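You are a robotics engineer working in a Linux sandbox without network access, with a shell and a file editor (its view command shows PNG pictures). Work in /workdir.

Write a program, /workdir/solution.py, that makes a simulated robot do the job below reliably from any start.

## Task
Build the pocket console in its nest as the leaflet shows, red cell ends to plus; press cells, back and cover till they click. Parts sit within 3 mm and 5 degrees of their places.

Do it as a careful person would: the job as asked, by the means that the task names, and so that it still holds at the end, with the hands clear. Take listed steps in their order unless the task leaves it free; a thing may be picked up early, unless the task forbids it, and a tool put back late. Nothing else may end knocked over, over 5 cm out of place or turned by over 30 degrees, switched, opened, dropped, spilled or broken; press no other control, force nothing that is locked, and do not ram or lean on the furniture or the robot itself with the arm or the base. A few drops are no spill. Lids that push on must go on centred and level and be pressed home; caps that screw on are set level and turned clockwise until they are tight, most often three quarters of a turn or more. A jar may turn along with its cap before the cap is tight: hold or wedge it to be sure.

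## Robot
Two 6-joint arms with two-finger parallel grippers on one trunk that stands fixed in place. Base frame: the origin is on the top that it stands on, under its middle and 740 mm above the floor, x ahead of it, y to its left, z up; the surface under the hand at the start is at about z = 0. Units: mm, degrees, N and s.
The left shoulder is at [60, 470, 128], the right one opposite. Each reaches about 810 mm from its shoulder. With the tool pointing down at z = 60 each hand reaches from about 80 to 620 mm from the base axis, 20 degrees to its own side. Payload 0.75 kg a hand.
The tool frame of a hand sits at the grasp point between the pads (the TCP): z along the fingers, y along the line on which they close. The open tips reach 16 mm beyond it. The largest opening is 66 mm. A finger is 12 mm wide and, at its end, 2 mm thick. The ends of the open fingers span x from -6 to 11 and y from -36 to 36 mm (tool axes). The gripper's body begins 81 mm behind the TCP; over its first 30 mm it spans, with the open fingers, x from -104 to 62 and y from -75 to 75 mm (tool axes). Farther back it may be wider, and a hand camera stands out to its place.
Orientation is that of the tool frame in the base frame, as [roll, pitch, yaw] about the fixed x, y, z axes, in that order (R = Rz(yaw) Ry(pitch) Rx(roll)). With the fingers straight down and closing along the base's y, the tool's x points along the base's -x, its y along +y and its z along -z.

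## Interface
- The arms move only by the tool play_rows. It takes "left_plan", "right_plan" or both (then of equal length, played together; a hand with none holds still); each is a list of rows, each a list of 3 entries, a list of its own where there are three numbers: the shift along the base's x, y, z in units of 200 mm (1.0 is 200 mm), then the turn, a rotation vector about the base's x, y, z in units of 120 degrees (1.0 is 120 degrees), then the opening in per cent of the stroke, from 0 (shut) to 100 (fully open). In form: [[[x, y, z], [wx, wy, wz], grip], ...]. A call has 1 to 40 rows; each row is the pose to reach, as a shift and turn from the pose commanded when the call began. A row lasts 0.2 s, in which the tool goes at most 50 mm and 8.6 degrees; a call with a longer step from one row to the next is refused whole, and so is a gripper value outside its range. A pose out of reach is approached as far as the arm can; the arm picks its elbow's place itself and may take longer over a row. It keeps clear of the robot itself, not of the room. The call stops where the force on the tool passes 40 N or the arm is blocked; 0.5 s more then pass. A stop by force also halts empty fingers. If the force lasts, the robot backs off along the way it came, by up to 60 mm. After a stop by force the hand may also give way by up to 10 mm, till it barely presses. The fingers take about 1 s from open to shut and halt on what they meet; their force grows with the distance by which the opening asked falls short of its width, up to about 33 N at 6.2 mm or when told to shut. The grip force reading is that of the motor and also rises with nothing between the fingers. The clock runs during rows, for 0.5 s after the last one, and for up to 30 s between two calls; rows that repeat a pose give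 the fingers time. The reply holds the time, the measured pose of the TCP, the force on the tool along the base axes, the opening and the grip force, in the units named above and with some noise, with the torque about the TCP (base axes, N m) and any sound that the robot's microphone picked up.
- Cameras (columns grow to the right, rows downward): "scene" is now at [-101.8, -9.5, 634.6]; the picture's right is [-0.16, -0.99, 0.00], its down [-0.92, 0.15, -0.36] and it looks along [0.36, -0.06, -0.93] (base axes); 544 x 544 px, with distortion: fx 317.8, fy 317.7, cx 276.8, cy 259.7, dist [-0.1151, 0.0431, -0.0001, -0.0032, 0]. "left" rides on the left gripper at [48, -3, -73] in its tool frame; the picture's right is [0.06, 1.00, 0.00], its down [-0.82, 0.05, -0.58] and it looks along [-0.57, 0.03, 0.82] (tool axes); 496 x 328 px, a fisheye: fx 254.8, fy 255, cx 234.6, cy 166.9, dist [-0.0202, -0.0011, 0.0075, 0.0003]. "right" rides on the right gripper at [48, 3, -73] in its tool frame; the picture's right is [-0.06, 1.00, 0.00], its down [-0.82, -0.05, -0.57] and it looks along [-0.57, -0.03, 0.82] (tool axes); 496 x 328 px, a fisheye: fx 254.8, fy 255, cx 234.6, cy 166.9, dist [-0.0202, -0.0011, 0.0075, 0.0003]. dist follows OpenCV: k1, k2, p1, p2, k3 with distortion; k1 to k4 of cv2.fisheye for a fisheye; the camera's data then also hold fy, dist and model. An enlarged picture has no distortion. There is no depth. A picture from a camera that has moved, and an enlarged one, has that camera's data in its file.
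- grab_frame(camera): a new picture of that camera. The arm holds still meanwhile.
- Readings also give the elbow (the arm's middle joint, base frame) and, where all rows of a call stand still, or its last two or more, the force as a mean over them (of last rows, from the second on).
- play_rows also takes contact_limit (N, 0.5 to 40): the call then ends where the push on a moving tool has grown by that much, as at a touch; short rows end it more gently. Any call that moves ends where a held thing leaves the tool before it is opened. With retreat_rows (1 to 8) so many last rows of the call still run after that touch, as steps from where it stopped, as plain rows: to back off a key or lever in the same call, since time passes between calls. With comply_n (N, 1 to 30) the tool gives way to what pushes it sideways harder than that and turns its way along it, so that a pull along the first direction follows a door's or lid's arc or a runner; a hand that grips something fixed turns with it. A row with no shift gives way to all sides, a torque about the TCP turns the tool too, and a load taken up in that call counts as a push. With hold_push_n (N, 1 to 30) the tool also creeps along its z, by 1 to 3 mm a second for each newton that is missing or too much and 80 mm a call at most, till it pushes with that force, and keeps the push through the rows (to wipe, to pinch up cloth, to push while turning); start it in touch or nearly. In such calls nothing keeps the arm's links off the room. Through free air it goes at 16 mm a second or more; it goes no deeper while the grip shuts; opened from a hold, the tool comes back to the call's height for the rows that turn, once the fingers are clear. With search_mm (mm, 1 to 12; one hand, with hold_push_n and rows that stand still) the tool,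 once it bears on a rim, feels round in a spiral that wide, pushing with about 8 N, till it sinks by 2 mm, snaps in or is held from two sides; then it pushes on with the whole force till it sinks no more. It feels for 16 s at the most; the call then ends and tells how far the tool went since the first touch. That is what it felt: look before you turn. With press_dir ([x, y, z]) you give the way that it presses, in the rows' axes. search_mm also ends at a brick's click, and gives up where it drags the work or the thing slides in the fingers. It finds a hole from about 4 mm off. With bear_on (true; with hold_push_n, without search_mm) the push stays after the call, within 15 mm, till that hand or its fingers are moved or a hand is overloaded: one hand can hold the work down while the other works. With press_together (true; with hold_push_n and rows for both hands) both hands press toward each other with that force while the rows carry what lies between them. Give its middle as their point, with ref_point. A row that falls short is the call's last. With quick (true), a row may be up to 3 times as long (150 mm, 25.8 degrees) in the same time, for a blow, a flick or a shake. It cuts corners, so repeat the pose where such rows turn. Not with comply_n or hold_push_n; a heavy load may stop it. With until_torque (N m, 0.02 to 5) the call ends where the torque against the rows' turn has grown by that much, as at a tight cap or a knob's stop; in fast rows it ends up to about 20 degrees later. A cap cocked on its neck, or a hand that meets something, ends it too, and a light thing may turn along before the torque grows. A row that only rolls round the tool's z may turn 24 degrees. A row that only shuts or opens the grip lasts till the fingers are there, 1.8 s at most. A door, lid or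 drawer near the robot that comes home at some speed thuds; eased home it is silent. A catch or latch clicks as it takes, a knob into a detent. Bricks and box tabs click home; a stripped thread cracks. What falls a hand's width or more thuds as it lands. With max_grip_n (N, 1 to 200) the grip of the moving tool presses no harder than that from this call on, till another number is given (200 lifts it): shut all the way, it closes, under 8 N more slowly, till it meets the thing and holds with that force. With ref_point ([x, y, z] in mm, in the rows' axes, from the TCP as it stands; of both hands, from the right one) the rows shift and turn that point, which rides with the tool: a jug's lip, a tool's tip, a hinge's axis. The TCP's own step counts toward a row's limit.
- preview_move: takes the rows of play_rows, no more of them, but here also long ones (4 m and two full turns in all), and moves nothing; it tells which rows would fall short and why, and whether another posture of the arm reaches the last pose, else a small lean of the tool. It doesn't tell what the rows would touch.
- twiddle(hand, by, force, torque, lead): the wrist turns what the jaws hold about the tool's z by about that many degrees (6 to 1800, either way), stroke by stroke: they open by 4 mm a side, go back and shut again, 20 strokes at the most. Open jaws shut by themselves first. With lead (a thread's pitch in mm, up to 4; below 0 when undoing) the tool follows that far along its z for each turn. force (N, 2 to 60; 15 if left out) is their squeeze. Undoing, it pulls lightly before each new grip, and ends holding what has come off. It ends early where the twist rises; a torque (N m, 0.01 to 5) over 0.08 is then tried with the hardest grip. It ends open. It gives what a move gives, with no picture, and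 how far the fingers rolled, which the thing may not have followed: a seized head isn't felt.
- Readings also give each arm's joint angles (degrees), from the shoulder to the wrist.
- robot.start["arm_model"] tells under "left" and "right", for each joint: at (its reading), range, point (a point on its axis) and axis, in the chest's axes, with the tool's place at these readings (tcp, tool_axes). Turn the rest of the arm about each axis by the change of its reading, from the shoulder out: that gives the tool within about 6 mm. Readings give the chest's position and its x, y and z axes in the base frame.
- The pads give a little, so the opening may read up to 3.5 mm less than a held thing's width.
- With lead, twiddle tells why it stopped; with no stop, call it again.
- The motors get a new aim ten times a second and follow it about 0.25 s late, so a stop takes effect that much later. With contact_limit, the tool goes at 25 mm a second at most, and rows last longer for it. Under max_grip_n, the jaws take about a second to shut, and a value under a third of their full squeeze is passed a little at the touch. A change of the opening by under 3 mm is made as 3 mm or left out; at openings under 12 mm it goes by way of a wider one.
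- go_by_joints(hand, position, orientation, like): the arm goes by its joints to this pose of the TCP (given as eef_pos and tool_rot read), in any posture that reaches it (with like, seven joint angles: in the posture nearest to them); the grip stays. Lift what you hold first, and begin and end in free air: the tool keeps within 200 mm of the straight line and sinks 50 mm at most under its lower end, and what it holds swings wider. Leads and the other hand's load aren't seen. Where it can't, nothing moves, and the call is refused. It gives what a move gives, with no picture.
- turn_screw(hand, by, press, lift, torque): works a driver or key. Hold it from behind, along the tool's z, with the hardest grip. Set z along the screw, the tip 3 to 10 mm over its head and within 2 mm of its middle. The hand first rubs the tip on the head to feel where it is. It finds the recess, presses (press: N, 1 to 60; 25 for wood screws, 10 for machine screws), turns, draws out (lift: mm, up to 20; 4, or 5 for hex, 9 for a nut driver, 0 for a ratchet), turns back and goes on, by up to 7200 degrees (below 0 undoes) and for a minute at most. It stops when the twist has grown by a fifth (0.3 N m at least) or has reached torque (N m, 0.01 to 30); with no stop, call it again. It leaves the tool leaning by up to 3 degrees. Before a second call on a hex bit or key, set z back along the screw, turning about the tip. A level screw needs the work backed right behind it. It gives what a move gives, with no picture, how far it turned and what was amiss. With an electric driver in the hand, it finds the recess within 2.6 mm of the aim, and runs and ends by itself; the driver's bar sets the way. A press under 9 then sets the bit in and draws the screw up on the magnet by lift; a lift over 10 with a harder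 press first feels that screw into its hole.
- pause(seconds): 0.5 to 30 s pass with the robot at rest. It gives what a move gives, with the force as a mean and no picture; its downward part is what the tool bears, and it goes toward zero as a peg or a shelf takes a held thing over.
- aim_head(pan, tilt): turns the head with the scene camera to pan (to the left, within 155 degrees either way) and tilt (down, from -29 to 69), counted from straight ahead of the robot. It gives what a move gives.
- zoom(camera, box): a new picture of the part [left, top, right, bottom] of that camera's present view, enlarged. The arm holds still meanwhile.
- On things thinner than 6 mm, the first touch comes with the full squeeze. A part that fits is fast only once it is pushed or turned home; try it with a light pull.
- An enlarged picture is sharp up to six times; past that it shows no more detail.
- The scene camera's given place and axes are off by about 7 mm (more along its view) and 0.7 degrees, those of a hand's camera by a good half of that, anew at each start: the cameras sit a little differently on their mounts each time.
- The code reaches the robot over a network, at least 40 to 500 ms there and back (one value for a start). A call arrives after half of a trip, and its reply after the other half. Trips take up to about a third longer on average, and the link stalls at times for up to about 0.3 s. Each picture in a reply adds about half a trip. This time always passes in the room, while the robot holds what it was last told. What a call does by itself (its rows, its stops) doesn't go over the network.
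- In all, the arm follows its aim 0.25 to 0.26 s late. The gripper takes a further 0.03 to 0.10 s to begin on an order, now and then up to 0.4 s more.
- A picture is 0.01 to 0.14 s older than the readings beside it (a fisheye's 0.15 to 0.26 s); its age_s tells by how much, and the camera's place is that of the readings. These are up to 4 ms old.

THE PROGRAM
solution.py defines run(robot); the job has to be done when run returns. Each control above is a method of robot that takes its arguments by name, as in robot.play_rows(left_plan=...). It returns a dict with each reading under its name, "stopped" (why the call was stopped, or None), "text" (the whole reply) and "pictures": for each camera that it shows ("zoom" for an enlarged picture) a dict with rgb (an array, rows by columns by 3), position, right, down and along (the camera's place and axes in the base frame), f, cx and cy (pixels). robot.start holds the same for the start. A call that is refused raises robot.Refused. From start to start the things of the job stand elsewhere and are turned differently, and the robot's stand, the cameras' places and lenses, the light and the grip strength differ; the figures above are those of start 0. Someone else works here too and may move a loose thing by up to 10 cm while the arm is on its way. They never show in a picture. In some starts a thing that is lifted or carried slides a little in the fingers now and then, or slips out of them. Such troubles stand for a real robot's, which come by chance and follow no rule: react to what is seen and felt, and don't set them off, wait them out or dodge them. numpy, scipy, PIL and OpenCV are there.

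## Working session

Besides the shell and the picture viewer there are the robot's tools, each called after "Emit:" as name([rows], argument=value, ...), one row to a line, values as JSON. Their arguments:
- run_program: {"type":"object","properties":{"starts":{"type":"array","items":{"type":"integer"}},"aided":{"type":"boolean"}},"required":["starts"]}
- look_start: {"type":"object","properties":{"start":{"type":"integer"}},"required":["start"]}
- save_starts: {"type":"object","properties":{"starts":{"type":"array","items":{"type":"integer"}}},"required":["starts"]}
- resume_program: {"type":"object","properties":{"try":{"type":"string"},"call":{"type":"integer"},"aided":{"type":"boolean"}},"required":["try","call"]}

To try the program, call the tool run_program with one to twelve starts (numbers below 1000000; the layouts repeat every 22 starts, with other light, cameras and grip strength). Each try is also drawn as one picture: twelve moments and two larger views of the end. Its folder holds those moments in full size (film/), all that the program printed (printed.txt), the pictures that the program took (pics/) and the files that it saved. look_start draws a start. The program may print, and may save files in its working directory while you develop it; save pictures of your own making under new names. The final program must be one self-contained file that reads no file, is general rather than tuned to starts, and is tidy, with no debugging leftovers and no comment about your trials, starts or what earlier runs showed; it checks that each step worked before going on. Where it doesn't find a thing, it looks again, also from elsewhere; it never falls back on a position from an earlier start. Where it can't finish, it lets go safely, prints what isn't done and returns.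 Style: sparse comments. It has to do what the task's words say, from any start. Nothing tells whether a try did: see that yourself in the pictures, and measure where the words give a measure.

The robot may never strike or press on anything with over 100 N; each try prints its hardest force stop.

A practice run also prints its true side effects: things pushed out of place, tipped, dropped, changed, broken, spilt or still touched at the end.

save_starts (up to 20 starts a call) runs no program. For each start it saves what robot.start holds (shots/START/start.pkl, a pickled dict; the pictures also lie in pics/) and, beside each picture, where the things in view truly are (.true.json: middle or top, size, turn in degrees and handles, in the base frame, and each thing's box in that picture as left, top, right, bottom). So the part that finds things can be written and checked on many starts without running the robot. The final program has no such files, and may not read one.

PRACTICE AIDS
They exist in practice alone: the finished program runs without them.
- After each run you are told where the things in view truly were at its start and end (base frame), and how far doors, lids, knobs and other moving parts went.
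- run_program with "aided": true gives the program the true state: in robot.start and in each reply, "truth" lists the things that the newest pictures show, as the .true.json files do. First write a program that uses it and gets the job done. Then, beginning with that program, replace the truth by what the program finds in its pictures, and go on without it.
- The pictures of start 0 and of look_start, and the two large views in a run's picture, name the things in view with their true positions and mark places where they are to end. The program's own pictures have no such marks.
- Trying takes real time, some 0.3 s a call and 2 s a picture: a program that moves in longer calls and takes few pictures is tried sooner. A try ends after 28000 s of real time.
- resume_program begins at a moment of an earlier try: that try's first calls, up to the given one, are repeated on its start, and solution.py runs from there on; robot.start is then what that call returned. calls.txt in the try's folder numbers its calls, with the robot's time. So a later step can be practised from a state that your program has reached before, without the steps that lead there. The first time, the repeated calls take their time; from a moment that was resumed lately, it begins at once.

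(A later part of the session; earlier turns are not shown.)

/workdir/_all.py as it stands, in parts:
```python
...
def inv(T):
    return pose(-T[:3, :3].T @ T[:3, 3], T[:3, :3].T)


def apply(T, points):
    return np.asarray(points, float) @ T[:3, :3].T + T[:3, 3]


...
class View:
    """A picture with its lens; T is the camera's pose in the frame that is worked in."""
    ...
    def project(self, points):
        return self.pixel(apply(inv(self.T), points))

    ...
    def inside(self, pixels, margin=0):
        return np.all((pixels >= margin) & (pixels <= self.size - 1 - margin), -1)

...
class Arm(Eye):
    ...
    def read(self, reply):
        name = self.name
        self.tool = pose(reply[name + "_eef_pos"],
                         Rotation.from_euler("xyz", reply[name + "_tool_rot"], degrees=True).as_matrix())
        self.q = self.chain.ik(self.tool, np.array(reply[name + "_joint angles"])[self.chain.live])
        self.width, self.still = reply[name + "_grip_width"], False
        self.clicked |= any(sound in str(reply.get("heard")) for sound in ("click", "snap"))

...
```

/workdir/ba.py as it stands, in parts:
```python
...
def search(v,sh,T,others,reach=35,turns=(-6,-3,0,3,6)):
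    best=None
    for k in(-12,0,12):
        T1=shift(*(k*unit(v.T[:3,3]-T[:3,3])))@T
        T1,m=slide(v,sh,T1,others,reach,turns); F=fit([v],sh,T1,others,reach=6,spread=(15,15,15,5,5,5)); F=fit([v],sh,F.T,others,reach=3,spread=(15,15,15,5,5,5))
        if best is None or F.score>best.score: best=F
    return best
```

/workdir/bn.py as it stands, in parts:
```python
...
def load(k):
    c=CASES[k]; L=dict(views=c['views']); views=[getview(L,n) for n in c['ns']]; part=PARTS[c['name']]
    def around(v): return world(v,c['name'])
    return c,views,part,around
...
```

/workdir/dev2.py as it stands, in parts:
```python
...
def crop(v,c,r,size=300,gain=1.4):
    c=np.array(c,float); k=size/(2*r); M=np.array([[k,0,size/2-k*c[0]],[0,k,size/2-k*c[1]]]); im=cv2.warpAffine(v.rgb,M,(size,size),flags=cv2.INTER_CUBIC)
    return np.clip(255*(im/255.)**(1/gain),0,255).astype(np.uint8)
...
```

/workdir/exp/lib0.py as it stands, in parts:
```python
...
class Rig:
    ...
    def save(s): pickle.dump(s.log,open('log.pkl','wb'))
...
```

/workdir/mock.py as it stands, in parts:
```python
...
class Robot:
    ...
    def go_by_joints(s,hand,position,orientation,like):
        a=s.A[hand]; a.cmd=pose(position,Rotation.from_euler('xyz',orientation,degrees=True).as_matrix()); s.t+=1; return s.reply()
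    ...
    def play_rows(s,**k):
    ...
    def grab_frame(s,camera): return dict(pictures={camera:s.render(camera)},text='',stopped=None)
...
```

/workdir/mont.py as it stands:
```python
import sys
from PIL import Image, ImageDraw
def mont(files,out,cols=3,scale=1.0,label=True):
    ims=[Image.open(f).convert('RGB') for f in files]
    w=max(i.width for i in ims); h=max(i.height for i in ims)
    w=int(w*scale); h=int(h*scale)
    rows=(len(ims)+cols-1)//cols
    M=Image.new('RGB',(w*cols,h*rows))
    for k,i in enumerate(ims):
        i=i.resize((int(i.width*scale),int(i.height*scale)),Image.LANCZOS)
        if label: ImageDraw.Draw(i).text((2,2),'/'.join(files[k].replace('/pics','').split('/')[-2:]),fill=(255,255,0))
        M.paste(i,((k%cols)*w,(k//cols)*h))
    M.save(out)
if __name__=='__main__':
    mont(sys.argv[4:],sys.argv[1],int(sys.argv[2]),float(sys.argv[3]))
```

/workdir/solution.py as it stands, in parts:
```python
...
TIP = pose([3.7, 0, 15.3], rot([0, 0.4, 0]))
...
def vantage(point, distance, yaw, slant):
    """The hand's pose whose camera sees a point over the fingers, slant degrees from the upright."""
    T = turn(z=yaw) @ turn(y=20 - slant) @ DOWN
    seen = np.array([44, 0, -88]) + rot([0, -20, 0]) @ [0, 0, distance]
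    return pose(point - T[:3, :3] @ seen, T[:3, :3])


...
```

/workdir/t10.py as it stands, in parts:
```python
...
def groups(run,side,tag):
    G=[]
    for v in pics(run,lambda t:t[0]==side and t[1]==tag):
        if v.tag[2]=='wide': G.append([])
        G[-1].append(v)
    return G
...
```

```bash
cd /workdir && cat src/*.py > solution.py; cat runs/036_start187/printed.txt
```

```text
over 78.9 4.5 None [([170.0, 21.0, 42.0], 0, [33.0, 50.0])]
4 73.4 10.8 None [([170.0, 20.0, 41.0], 0, [33.0, 50.0])]
12 73.0 15.8 None [([170.0, 20.0, 41.0], 0, [33.0, 50.0])]
18 72.2 23.1 snap [([170.0, 19.0, 40.0], 1, [31.0, 49.0])]
25 72.0 29.2 None [([170.0, 19.0, 40.0], 1, [31.0, 49.0])]
up 72.1 25.1 None [([170.0, 19.0, 40.0], 1, [31.0, 49.0])]
up 72.1 22.1 None [([170.0, 19.0, 40.0], 1, [31.0, 49.0])]
up 72.1 18.2 None [([170.0, 19.0, 40.0], 0, [32.0, 49.0])]
up 72.1 11.3 None [([170.0, 19.0, 40.0], 0, [32.0, 49.0])]
up 72.2 6.8 None [([170.0, 19.0, 40.0], 0, [32.0, 49.0])]
up 72.3 4.4 None [([170.0, 19.0, 40.0], 0, [32.0, 49.0])]
up 72.7 6.1 pop [([170.0, 20.0, 41.0], 0, [33.0, 50.0])]
up 73.5 4.5 None [([170.0, 21.0, 42.0], 0, [33.0, 50.0])]
up 73.9 0.1 None [([170.0, 21.0, 42.0], 0, [33.0, 50.0])]
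up 74.2 -1.1 None [([170.0, 21.0, 42.0], 0, [33.0, 50.0])]
up 74.1 -2.9 None [([170.0, 21.0, 42.0], 0, [33.0, 50.0])]
up 75.5 -3.5 None [([170.0, 21.0, 42.0], 0, [33.0, 50.0])]
off 104.2 -7.8 None [([170.0, 21.0, 42.0], 0, [33.0, 50.0])]
look 87.2 -4.0 None [([170.0, 21.0, 42.0], 0, [33.0, 50.0])]
look 85.9 0.1 None [([170.0, 21.0, 42.0], 0, [33.0, 50.0])]
look 92.0 -2.2 None [([170.0, 21.0, 42.0], 0, [33.0, 50.0])]
shoulder keycap [198.0, -32.0, 27.0] -90.0 0 [22.0, 32.0]
console back [170.0, 21.0, 42.0] -91.0 0 [33.0, 50.0]
battery cover [170.0, 21.0, 51.0] -90.0 0 [48.0, 55.0]
console face [170.0, 20.0, 29.0] -90.0 0 [20.0, 37.0]
assembly nest [170.0, 20.0, 13.0] -90.0 0 [0.0, 25.0]
shoulder keycap [196.0, 72.0, 29.0] -89.0 29 [23.0, 36.0]
```

```bash
cd /workdir && cat runs/033_start187/pics/1400_left.json; sed -n 1,60p src/c_cam.py; cat dev2.py | head -40
```

```text
{"position": [165.6, 159.8, 201.6], "right": [0.9871, 0.1152, -0.1115], "down": [0.1561, -0.5326, 0.8318], "along": [0.0364, -0.8384, -0.5437], "f": 254.8, "cx": 234.6, "cy": 166.9, "fy": 255.0, "dist": [-0.0202, -0.0011, 0.0075, 0.0003], "model": "fisheye", "age_s": 0.227}

# ---------------------------------------------------------------- pictures

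class View:
    """A picture with its lens; T is the camera's pose in the frame that is worked in."""

    def __init__(self, data):
        self.rgb = np.asarray(data["rgb"])
        self.f = np.array([data["f"], data.get("fy", data["f"])], float)
        self.c = np.array([data["cx"], data["cy"]], float)
        self.k = np.asarray(data["dist"], float) if "dist" in data else None
        self.fisheye = data.get("model") == "fisheye"
        u, _, v = np.linalg.svd(np.array([data["right"], data["down"], data["along"]], float).T)
        self.T = pose(data["position"], u @ v)
        self.size, self.slopes = np.array(self.rgb.shape[1::-1]), {}

    def pixel(self, local):
        xy = local[..., :2] / np.maximum(local[..., 2:], 1e-3)
        if self.k is not None:
            k, r2 = self.k, np.sum(xy ** 2, -1, keepdims=True) + 1e-12
            if self.fisheye:
                a = np.arctan(np.sqrt(r2))
                xy = xy / np.sqrt(r2) * a * (1 + k[0] * a ** 2 + k[1] * a ** 4 + k[2] * a ** 6 + k[3] * a ** 8)
            else:
                cross = 2 * xy[..., :1] * xy[..., 1:]
                xy = xy * (1 + k[0] * r2 + k[1] * r2 ** 2) + cross * k[[2, 3]] + (r2 + 2 * xy ** 2) * k[[3, 2]]
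        return xy * self.f + self.c

    def project(self, points):
        return self.pixel(apply(inv(self.T), points))

    def rays(self, pixels):
        xy = (np.asarray(pixels, float) - self.c) / self.f
        if self.k is not None:
            flat = xy.reshape(-1, 1, 2)
            undo = cv2.fisheye.undistortPoints if self.fisheye else cv2.undistortPoints
            xy = undo(flat, np.eye(3), self.k).reshape(xy.shape)
        return unit(np.concatenate([xy, np.ones_like(xy[..., :1])], -1)) @ self.T[:3, :3].T

    def inside(self, pixels, margin=0):
        return np.all((pixels >= margin) & (pixels <= self.size - 1 - margin), -1)

    def gradients(self, blur):
        """Colour gradients at a blur, evened out over enlargement and shade."""
        blur = max(blur, np.clip(self.f[0] / 900, 0.9, 2.0))
        if blur not in self.slopes:
            smooth = cv2.GaussianBlur(self.rgb.astype(np.float32), (0, 0), blur)
            gain = blur / 0.9 * np.clip(100 / (smooth.mean(2, keepdims=True) + 1), 1, 3) ** 0.5
            self.slopes[blur] = [cv2.Sobel(smooth, -1, 1 - k, k) / 8 * gain.astype(np.float32) for k in (0, 1)]
        return self.slopes[blur]
import pickle,json,glob,sys,os,time
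src=''.join(open(f).read() for f in sorted(glob.glob('/workdir/src/*.py')))
open('/workdir/_all.py','w').write(src)
_d=open('/workdir/dev.py').read()
exec(compile(src,'/workdir/_all.py','exec'))
exec(_d[_d.index('def start(s)'):])
_l=open('/workdir/exp/lib0.py').read(); exec(_l[_l.index('def pack('):_l.index('def jump(')])
np.set_printoptions(precision=2,suppress=True,linewidth=200)
def truth(s):
    th={}
    for f in sorted(glob.glob(f'/workdir/shots/{s}/pics/*.true.json')):
        for t in json.load(open(f))['things']: th.setdefault((t['name'],tuple(round(c) for c in t.get('centre',[0]))),t)
    return list(th.values())
class Fx: pass
NAMES={'orange key':'round orange keycap','teal key':'round teal keycap','cross key':'cross keycap','speaker':'small speaker'}
PARTS={p.name:p for p in parts_list(Fx(),Fx(),Fx())}
SHAPES={'face':face_shape(),'key tray':key_tray_shape(),'board tray':board_tray_shape(),**{n:p.shape for n,p in PARTS.items()}}
NEST=nest_shape()
def runlog(d):
    d=d if os.path.isdir(d) else '/workdir/runs/'+d
    return pickle.load(open(d+'/log.pkl','rb'))
def getview(L,n):
    d=L['views'][n]; v=View.__new__(View); v.__dict__.update(d); v.slopes={}; v.rgb=cv2.imdecode(d['jpg'],1)[...,::-1].copy()
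    v.own=[] if d['eye']=='scene' else [(jaws(round(2*d['width'])/2),d['hand'])]
    return v
def world(v,*without):
    W=getattr(v,'world',{}); return [TABLE,FEET]+([(NEST,W['face'])] if 'face' in W else [])+[(SHAPES[n],T) for n,T in W.items() if n not in without]+v.own
def show(run,ns,names=None,size=300,cols=5,gain=1.3,fits=True,count=250):
    L=runlog(run) if isinstance(run,str) else run; ims=[]
    for n in ns:
        v=getview(L,n); F=[l for l in L['log'] if l['kind']=='fit' and n in l['views'] and l['name'] in SHAPES]
        k=size/v.size[0]; t=str(n)
        if F and fits:
            f=max(F,key=lambda l:l['score']); im=overlay(v,[(SHAPES[f['name']],f['T'])],world(v,f['name']),k=k,count=count,gain=gain); t+=f" {f['name'][:12]} {f['score']:.2f}"
        else: im=overlay(v,[],k=k,gain=gain)
        ims.append(label(im,t))
    return ims
def out(ims,cols=5):
    if os.path.exists('v/a.png'): os.remove('v/a.png')
    savepng('v/a.png',grid_im(ims,cols))
```

```bash
cd /workdir && cat > track.py <<'EOF'
import sys,re
exec(open('dev2.py').read())
from PIL import Image, ImageDraw
def track(run,pt,n0,n1,half=28,size=150,cols=10,kinds=('left','right')):
    fs=sorted(glob.glob(f'runs/{run}/pics/*.png'),key=lambda f:int(re.search(r'(\d+)_[a-z]+\.png',f)[1])); ims=[]
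    for f in fs:
        n,kind=re.search(r'(\d+)_([a-z]+)\.png',f).groups(); n=int(n)
        if not n0<=n<=n1 or kind not in kinds: continue
        d=json.load(open(f[:-3]+'json')); im=Image.open(f).convert('RGB'); d['rgb']=np.asarray(im); v=View(d)
        loc=apply(inv(v.T),np.array(pt,float))
        if loc[2]<30 or np.linalg.norm(loc)>280: continue
        u=v.project(np.array(pt,float))
        if not v.inside(u,5): continue
        h=half*v.f[0]/np.linalg.norm(loc)
        c=im.crop((u[0]-h,u[1]-h,u[0]+h,u[1]+h)).resize((size,size),Image.LANCZOS); ImageDraw.Draw(c).text((2,2),f'{n}{kind[0]}',fill=(255,255,0)); ims.append(c)
    M=Image.new('RGB',(size*cols,size*((len(ims)+cols-1)//cols)))
    for k,c in enumerate(ims): M.paste(c,(k%cols*size,k//cols*size))
    M.save('v/a.png'); print(len(ims))
if __name__=='__main__':
    a=sys.argv; track(a[1],eval(a[2]),int(a[3]),int(a[4]),*[eval(x) for x in a[5:]])
EOF
python track.py 033_start187 "(197,72,28)" 700 1360 30 150 10
```

```text
54
```

View /workdir/v/a.png

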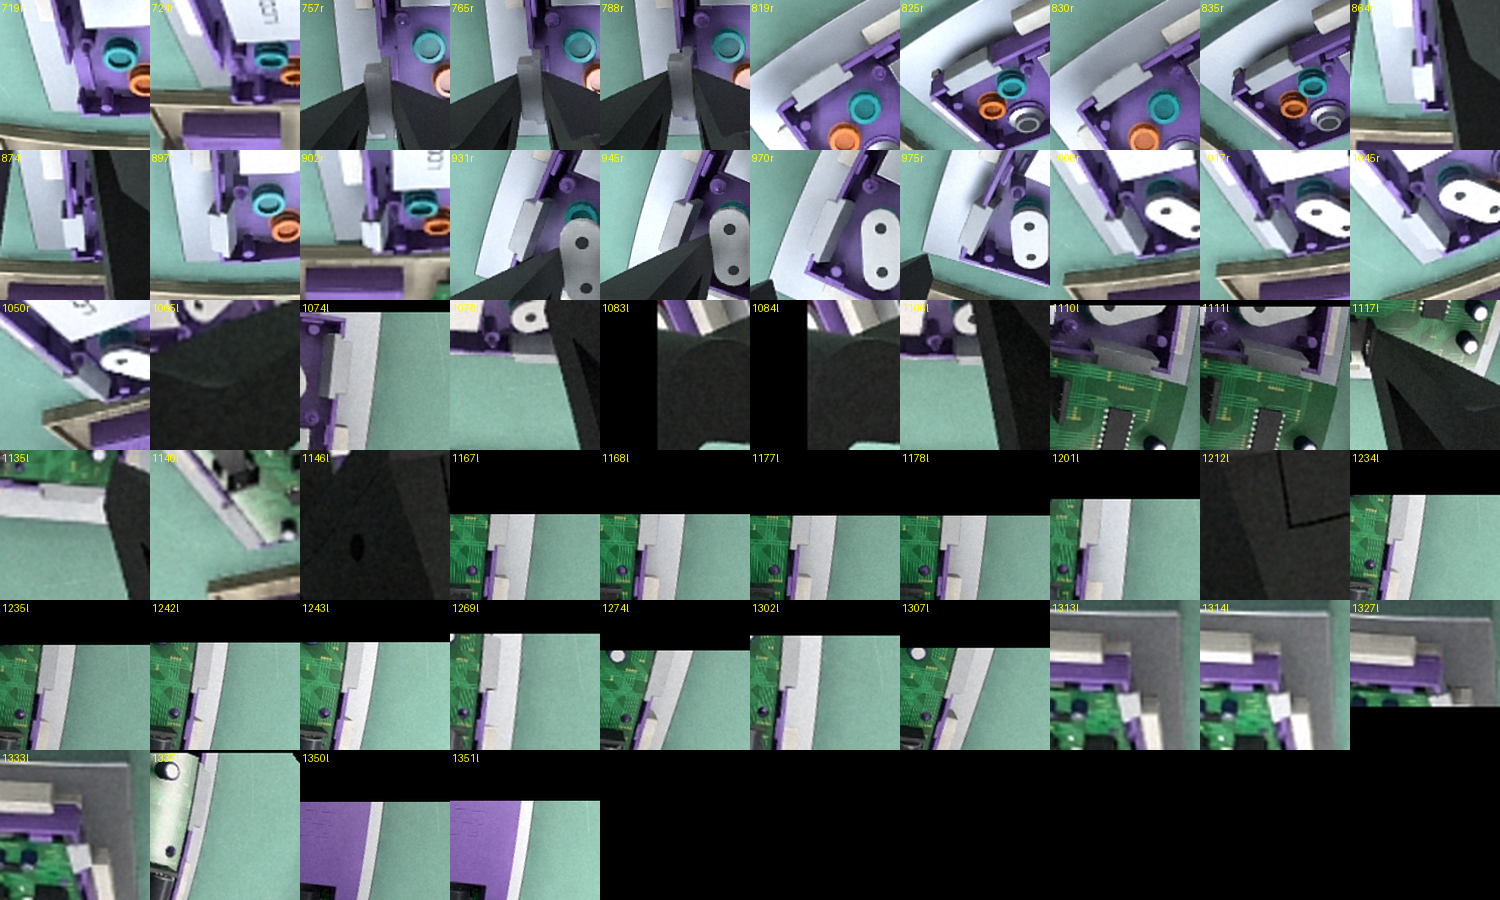

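```bash
cd /workdir && ls runs/033_start187/pics/*.png | sed 's/.*\///' | sort -n | awk -F_ '$1>730 && $1<905' | tr '\n' ' '; echo; python track.py 033_start176 "(197,22,28)" 850 1250 30 150 10 | tail -1; cp v/a.png v/t176.png; P=runs/033_start187/pics; python mont.py v/s187.png 4 0.75 $(ls $P/*_zoom.png | awk -F'/' '{split($4,a,"_"); if (a[1]>755 && a[1]<840) print a[1], $0}' | sort -n | cut -d' ' -f2)
```

```text
731_zoom.png 746_zoom.png 753_zoom.png 757_right.png 758_zoom.png 765_right.png 766_zoom.png 788_right.png 789_zoom.png 819_right.png 820_zoom.png 825_right.png 826_zoom.png 830_right.png 831_zoom.png 835_right.png 836_zoom.png 841_right.png 842_zoom.png 854_zoom.png 860_zoom.png 864_right.png 865_zoom.png 874_right.png 875_zoom.png 897_right.png 898_zoom.png 902_right.png 903_zoom.png 
20
```

View /workdir/v/s187.png

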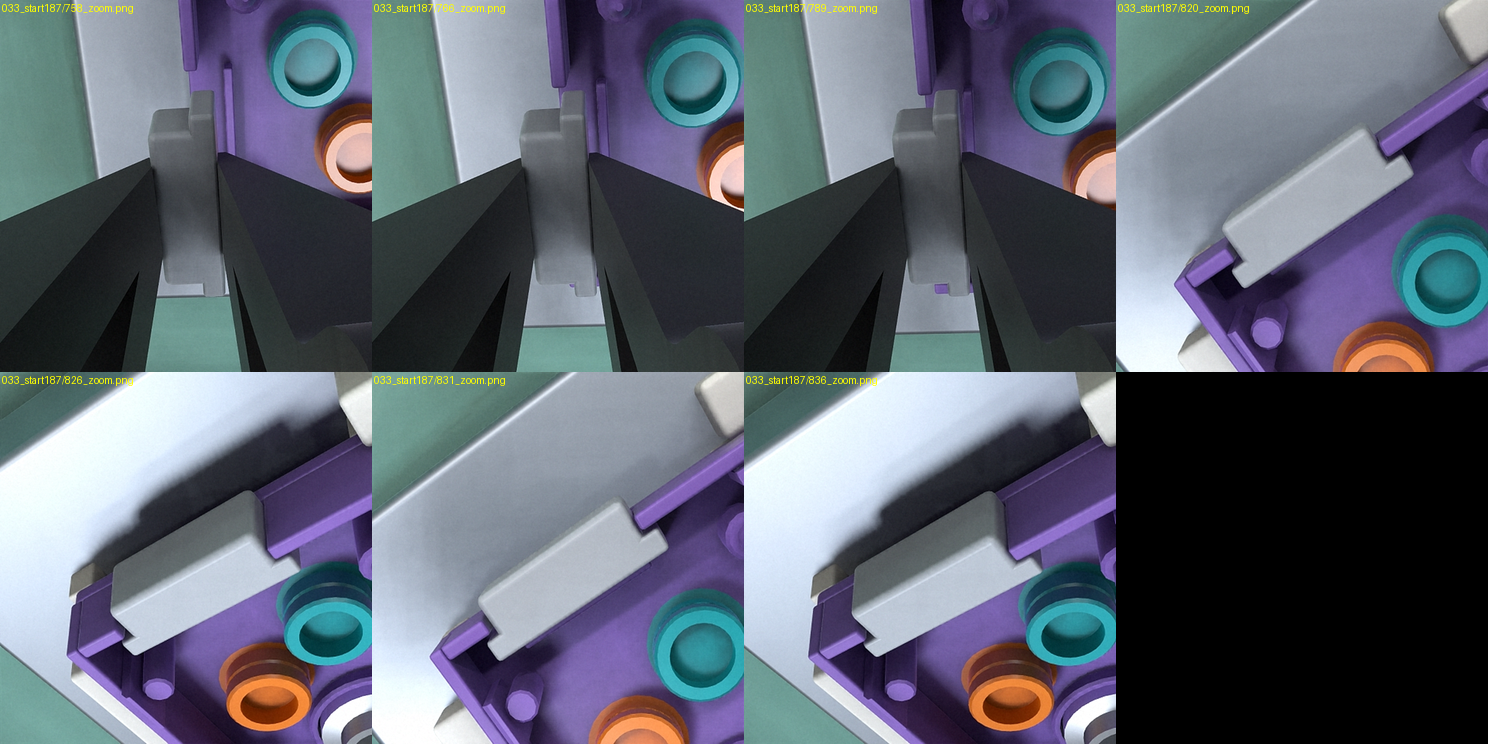

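View /workdir/v/t176.png

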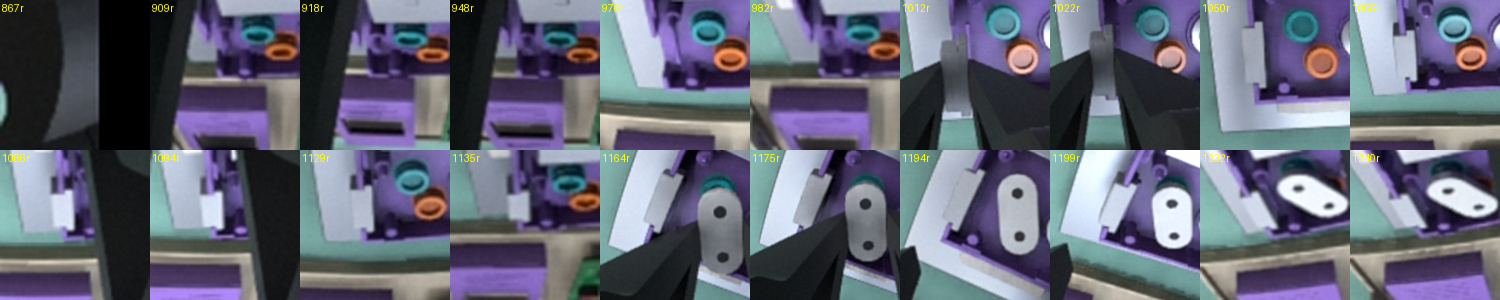

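```bash
cd /workdir && P=runs/033_start176/pics; python mont.py v/s176.png 5 0.6 $(ls $P/*_zoom.png | awk -F'/' '{split($4,a,"_"); if (a[1]>1010 && a[1]<1290) print a[1], $0}' | sort -n | cut -d' ' -f2 | head -25)
```

```text
(no output)
```

View /workdir/v/s176.png

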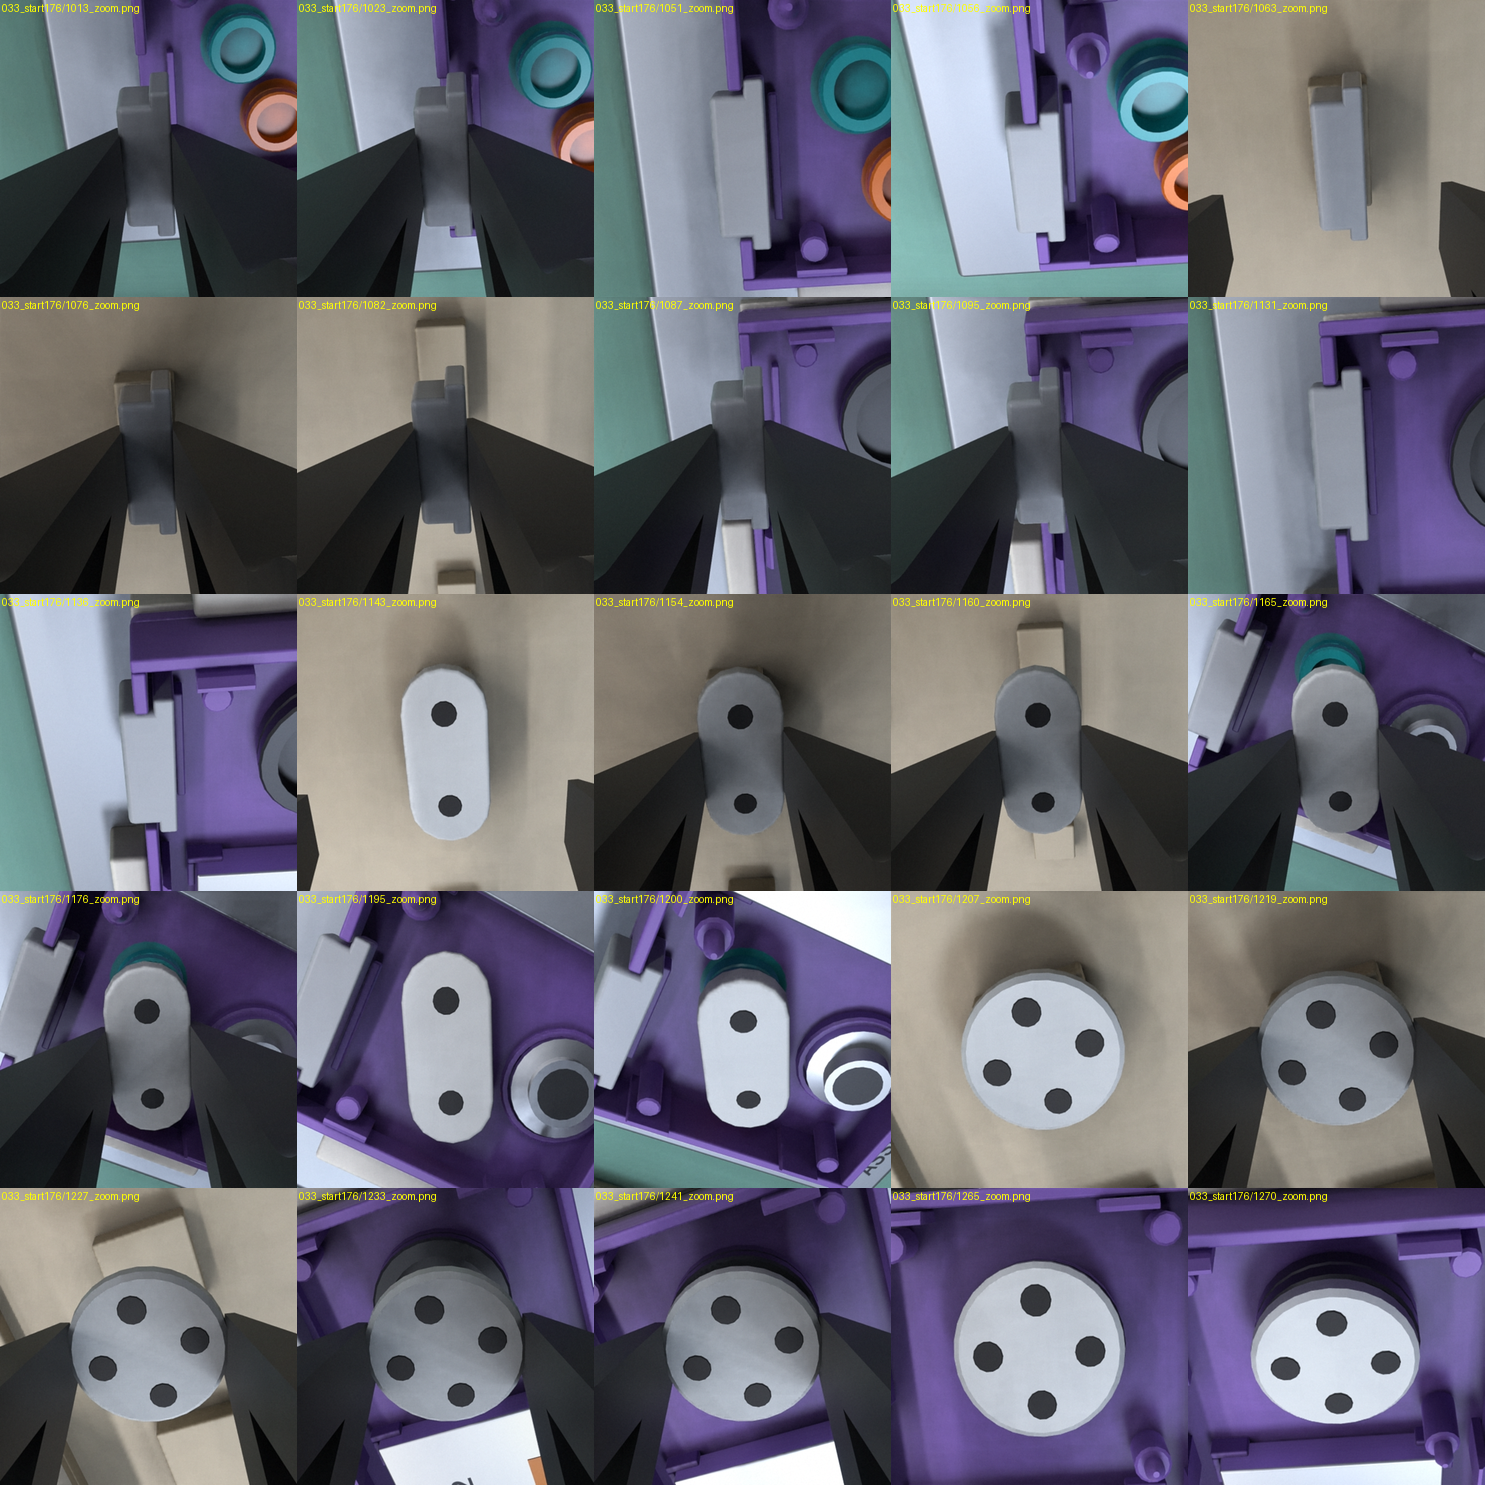

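```bash
cd /workdir && cat > exp/peek3.py <<'EOF'


def run(robot):
    seen = {}
    y0 = -30
    def show(tag, r, cam='left', quiet=False):
        t = robot.grab_frame(camera=cam).get('truth') or []
        for e in t:
            if 'centre' in e and abs(e['centre'][0] - 170) < 40 and abs(e['centre'][1] - y0) < 80: seen.setdefault((e['name'], round((e['centre'][1] - y0) / 30), e['centre'][0] > 170), e)
        if not quiet: print(tag, r['left_eef_pos'][2], r['left_ft_force'][2], r.get('heard'), [(e['centre'], e['tilt'], e['foot_top_z']) for e in t if e['name'] in ('console back',)])
    for hand, s in (('right', -1), ('left', 1)):
        for yaw, slant, pt in ((-90 * s, 70, (170, y0 + 72 * s, 35)), (-90 * s, 80, (170, y0 + 72 * s, 35)), (-60 * s, 72, (150, y0 + 50 * s, 35)), (-130 * s, 65, (190, y0 + 50 * s, 35)), (-90 * s, 10, (170, y0, 35))):
            T = vantage(np.array(pt, float), 190, yaw, slant) @ inv(TIP)
            try:
                r = robot.go_by_joints(hand=hand, position=(T[:3, 3] + [0, 0, 15]).tolist(), orientation=Rotation.from_matrix(T[:3, :3]).as_euler('xyz', True).tolist())
            except robot.Refused as e:
                print('refused'); continue
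            show('', r, hand, True)
        try: robot.go_by_joints(hand=hand, position=[220, s * 300, 180], orientation=[180, 0, 180])
        except robot.Refused as e: print('refused park')
    for e in seen.values():
        print(e['name'], e['centre'], e['yaw'], e['tilt'], e['foot_top_z'])
    r = robot.go_by_joints(hand='left', position=[170, y0 + 45, 110], orientation=[180, 0, 180])
    r = robot.play_rows(left_plan=[[[0, 0, -0.15], [0, 0, 0], 35]] * 3); show('over', r)
    for f in (4, 12, 18, 25):
        r = robot.play_rows(left_plan=[[[0, 0, 0], [0, 0, 0], 35]] * 12, hold_push_n=f, bear_on=True); show(f, r)
    for k in range(6):
        r = robot.play_rows(left_plan=[[[0, 0, 0.02], [0, 0, 0], 35]] * 3); show('up', r)
    r = robot.play_rows(left_plan=[[[0, 0, 0.2], [0, 0, 0], 35]] * 2); show('off', r)
EOF
cat src/*.py exp/peek3.py > solution.py
```

```text
(no output)
```

Emit:
resume_program(try="033_start176", call=1680, aided=true)

```text
start 176: the program ran to its end; ended at 2269 s after 47 calls; force stops 0; side effects: none; picture: runs/037_start176/film.png
truly, at the start (base frame, mm): screen module middle [192.0, -219.0, 14.0], turned -90.0 degrees; small speaker middle [95.0, -337.0, 8.0], turned 138.0 degrees; cross keycap middle [139.0, -371.0, 8.0], turned -45.0 degrees; round orange keycap middle [59.0, -238.0, 10.0], turned 62.0 degrees; round teal keycap middle [86.0, -182.0, 10.0], turned -112.0 degrees; shoulder keycap middle [90.0, -231.0, 15.0], turned -90.0 degrees; shoulder keycap middle [90.0, -295.0, 15.0], turned -90.0 degrees; round contact pad middle [194.0, -325.0, 13.0], turned -90.0 degrees; oval contact pad middle [138.0, -323.0, 13.0], turned -90.0 degrees; console main board middle [145.0, 195.0,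 20.0], turned -94.0 degrees; small cell middle [84.0, 153.0, 14.0], turned -94.0 degrees; small cell middle [52.0, 155.0, 14.0], turned -94.0 degrees; console back middle [219.0, 190.0, 12.0], turned -94.0 degrees; battery cover middle [75.0, 246.0, 15.0], turned -94.0 degrees; yellow cloth middle [289.0, 487.0, 16.0], its own corners [[265.0, 555.0, 1.0], [214.0, 472.0, 1.0], [344.0, 367.0, 1.0], [384.0, 545.0, 1.0]], 34% lying open; orange t-shirt middle [299.0, -530.0, 30.0], its own corners (two of the hem, then the upper outer ends) [[221.0, -509.0, 2.0], [288.0, -559.0, 5.0], [286.0, -615.0, 1.0], [243.0, -441.0, 1.0]], the middle of its top edge [396.0, -555.0, 9.0], 18% lying open
truly, at the end (base frame, mm): console back middle [170.0, -30.0, 42.0], turned -90.0 degrees; battery cover middle [170.0, -30.0, 51.0], turned -90.0 degrees; console face middle [170.0, -29.0, 29.0], turned -90.0 degrees; assembly nest middle [170.0, -30.0, 13.0], turned -90.0 degrees; key tray middle [140.0, -265.0, 15.0], turned -90.0 degrees; board tray middle [143.0, 195.0, 15.0], turned -94.0 degrees; pocket console leaflet middle [428.0, 59.0, 133.0], turned -94.0 degrees; orange t-shirt middle [299.0, -530.0, 30.0], its own corners (two of the hem, then the upper outer ends) [[221.0, -509.0, 2.0], [288.0, -559.0, 5.0], [286.0, -615.0, 1.0], [243.0, -441.0, 1.0]], the middle of its top edge [396.0, -555.0, 9.0], 18% lying open
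screen module [170.0, -29.0, 26.0] -90.0 0 [22.0, 29.0]
small speaker [154.0, 18.0, 26.0] 74.0 0 [22.0, 30.0]
cross keycap [167.0, -79.0, 23.0] 0.0 0 [17.0, 28.0]
round orange keycap [171.0, 28.0, 23.0] 107.0 0 [17.0, 28.0]
round teal keycap [179.0, 13.0, 23.0] -37.0 0 [17.0, 28.0]
shoulder keycap [198.0, 23.0, 27.0] -90.0 0 [22.0, 32.0]
shoulder keycap [197.0, -81.0, 27.0] -90.0 0 [22.0, 32.0]
round contact pad [167.0, -79.0, 29.0] -91.0 0 [26.0, 32.0]
oval contact pad [175.0, 20.0, 29.0] -61.0 0 [26.0, 32.0]
console main board [170.0, -30.0, 38.0] -90.0 0 [33.0, 44.0]
small cell [183.0, -30.0, 40.0] -90.0 0 [35.0, 46.0]
small cell [157.0, -30.0, 40.0] -90.0 0 [35.0, 46.0]
console back [170.0, -30.0, 42.0] -90.0 0 [33.0, 50.0]
battery cover [170.0, -30.0, 51.0] -90.0 0 [48.0, 55.0]
console face [170.0, -29.0, 29.0] -90.0 0 [20.0, 37.0]
assembly nest [170.0, -30.0, 13.0] -90.0 0 [0.0, 25.0]
over 78.8 4.5 None [([170.0, -30.0, 42.0], 0, [33.0, 50.0])]
4 65.5 4.1 None [([170.0, -30.0, 42.0], 0, [33.0, 50.0])]
12 65.5 17.0 None [([170.0, -30.0, 42.0], 0, [33.0, 50.0])]
18 65.9 23.2 None [([170.0, -31.0, 42.0], 0, [33.0, 50.0])]
25 66.0 30.0 None [([170.0, -31.0, 42.0], 0, [33.0, 50.0])]
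up 66.0 22.5 None [([170.0, -31.0, 42.0], 0, [33.0, 50.0])]
up 66.0 14.3 None [([170.0, -31.0, 42.0], 0, [33.0, 50.0])]
up 66.0 8.4 None [([170.0, -31.0, 42.0], 0, [33.0, 50.0])]
up 65.9 4.6 None [([170.0, -31.0, 42.0], 0, [33.0, 50.0])]
up 65.6 -0.2 None [([170.0, -30.0, 42.0], 0, [33.0, 50.0])]
up 65.9 -1.9 None [([170.0, -30.0, 42.0], 0, [33.0, 50.0])]
off 89.7 -9.0 None [([170.0, -30.0, 42.0], 0, [33.0, 50.0])]
```

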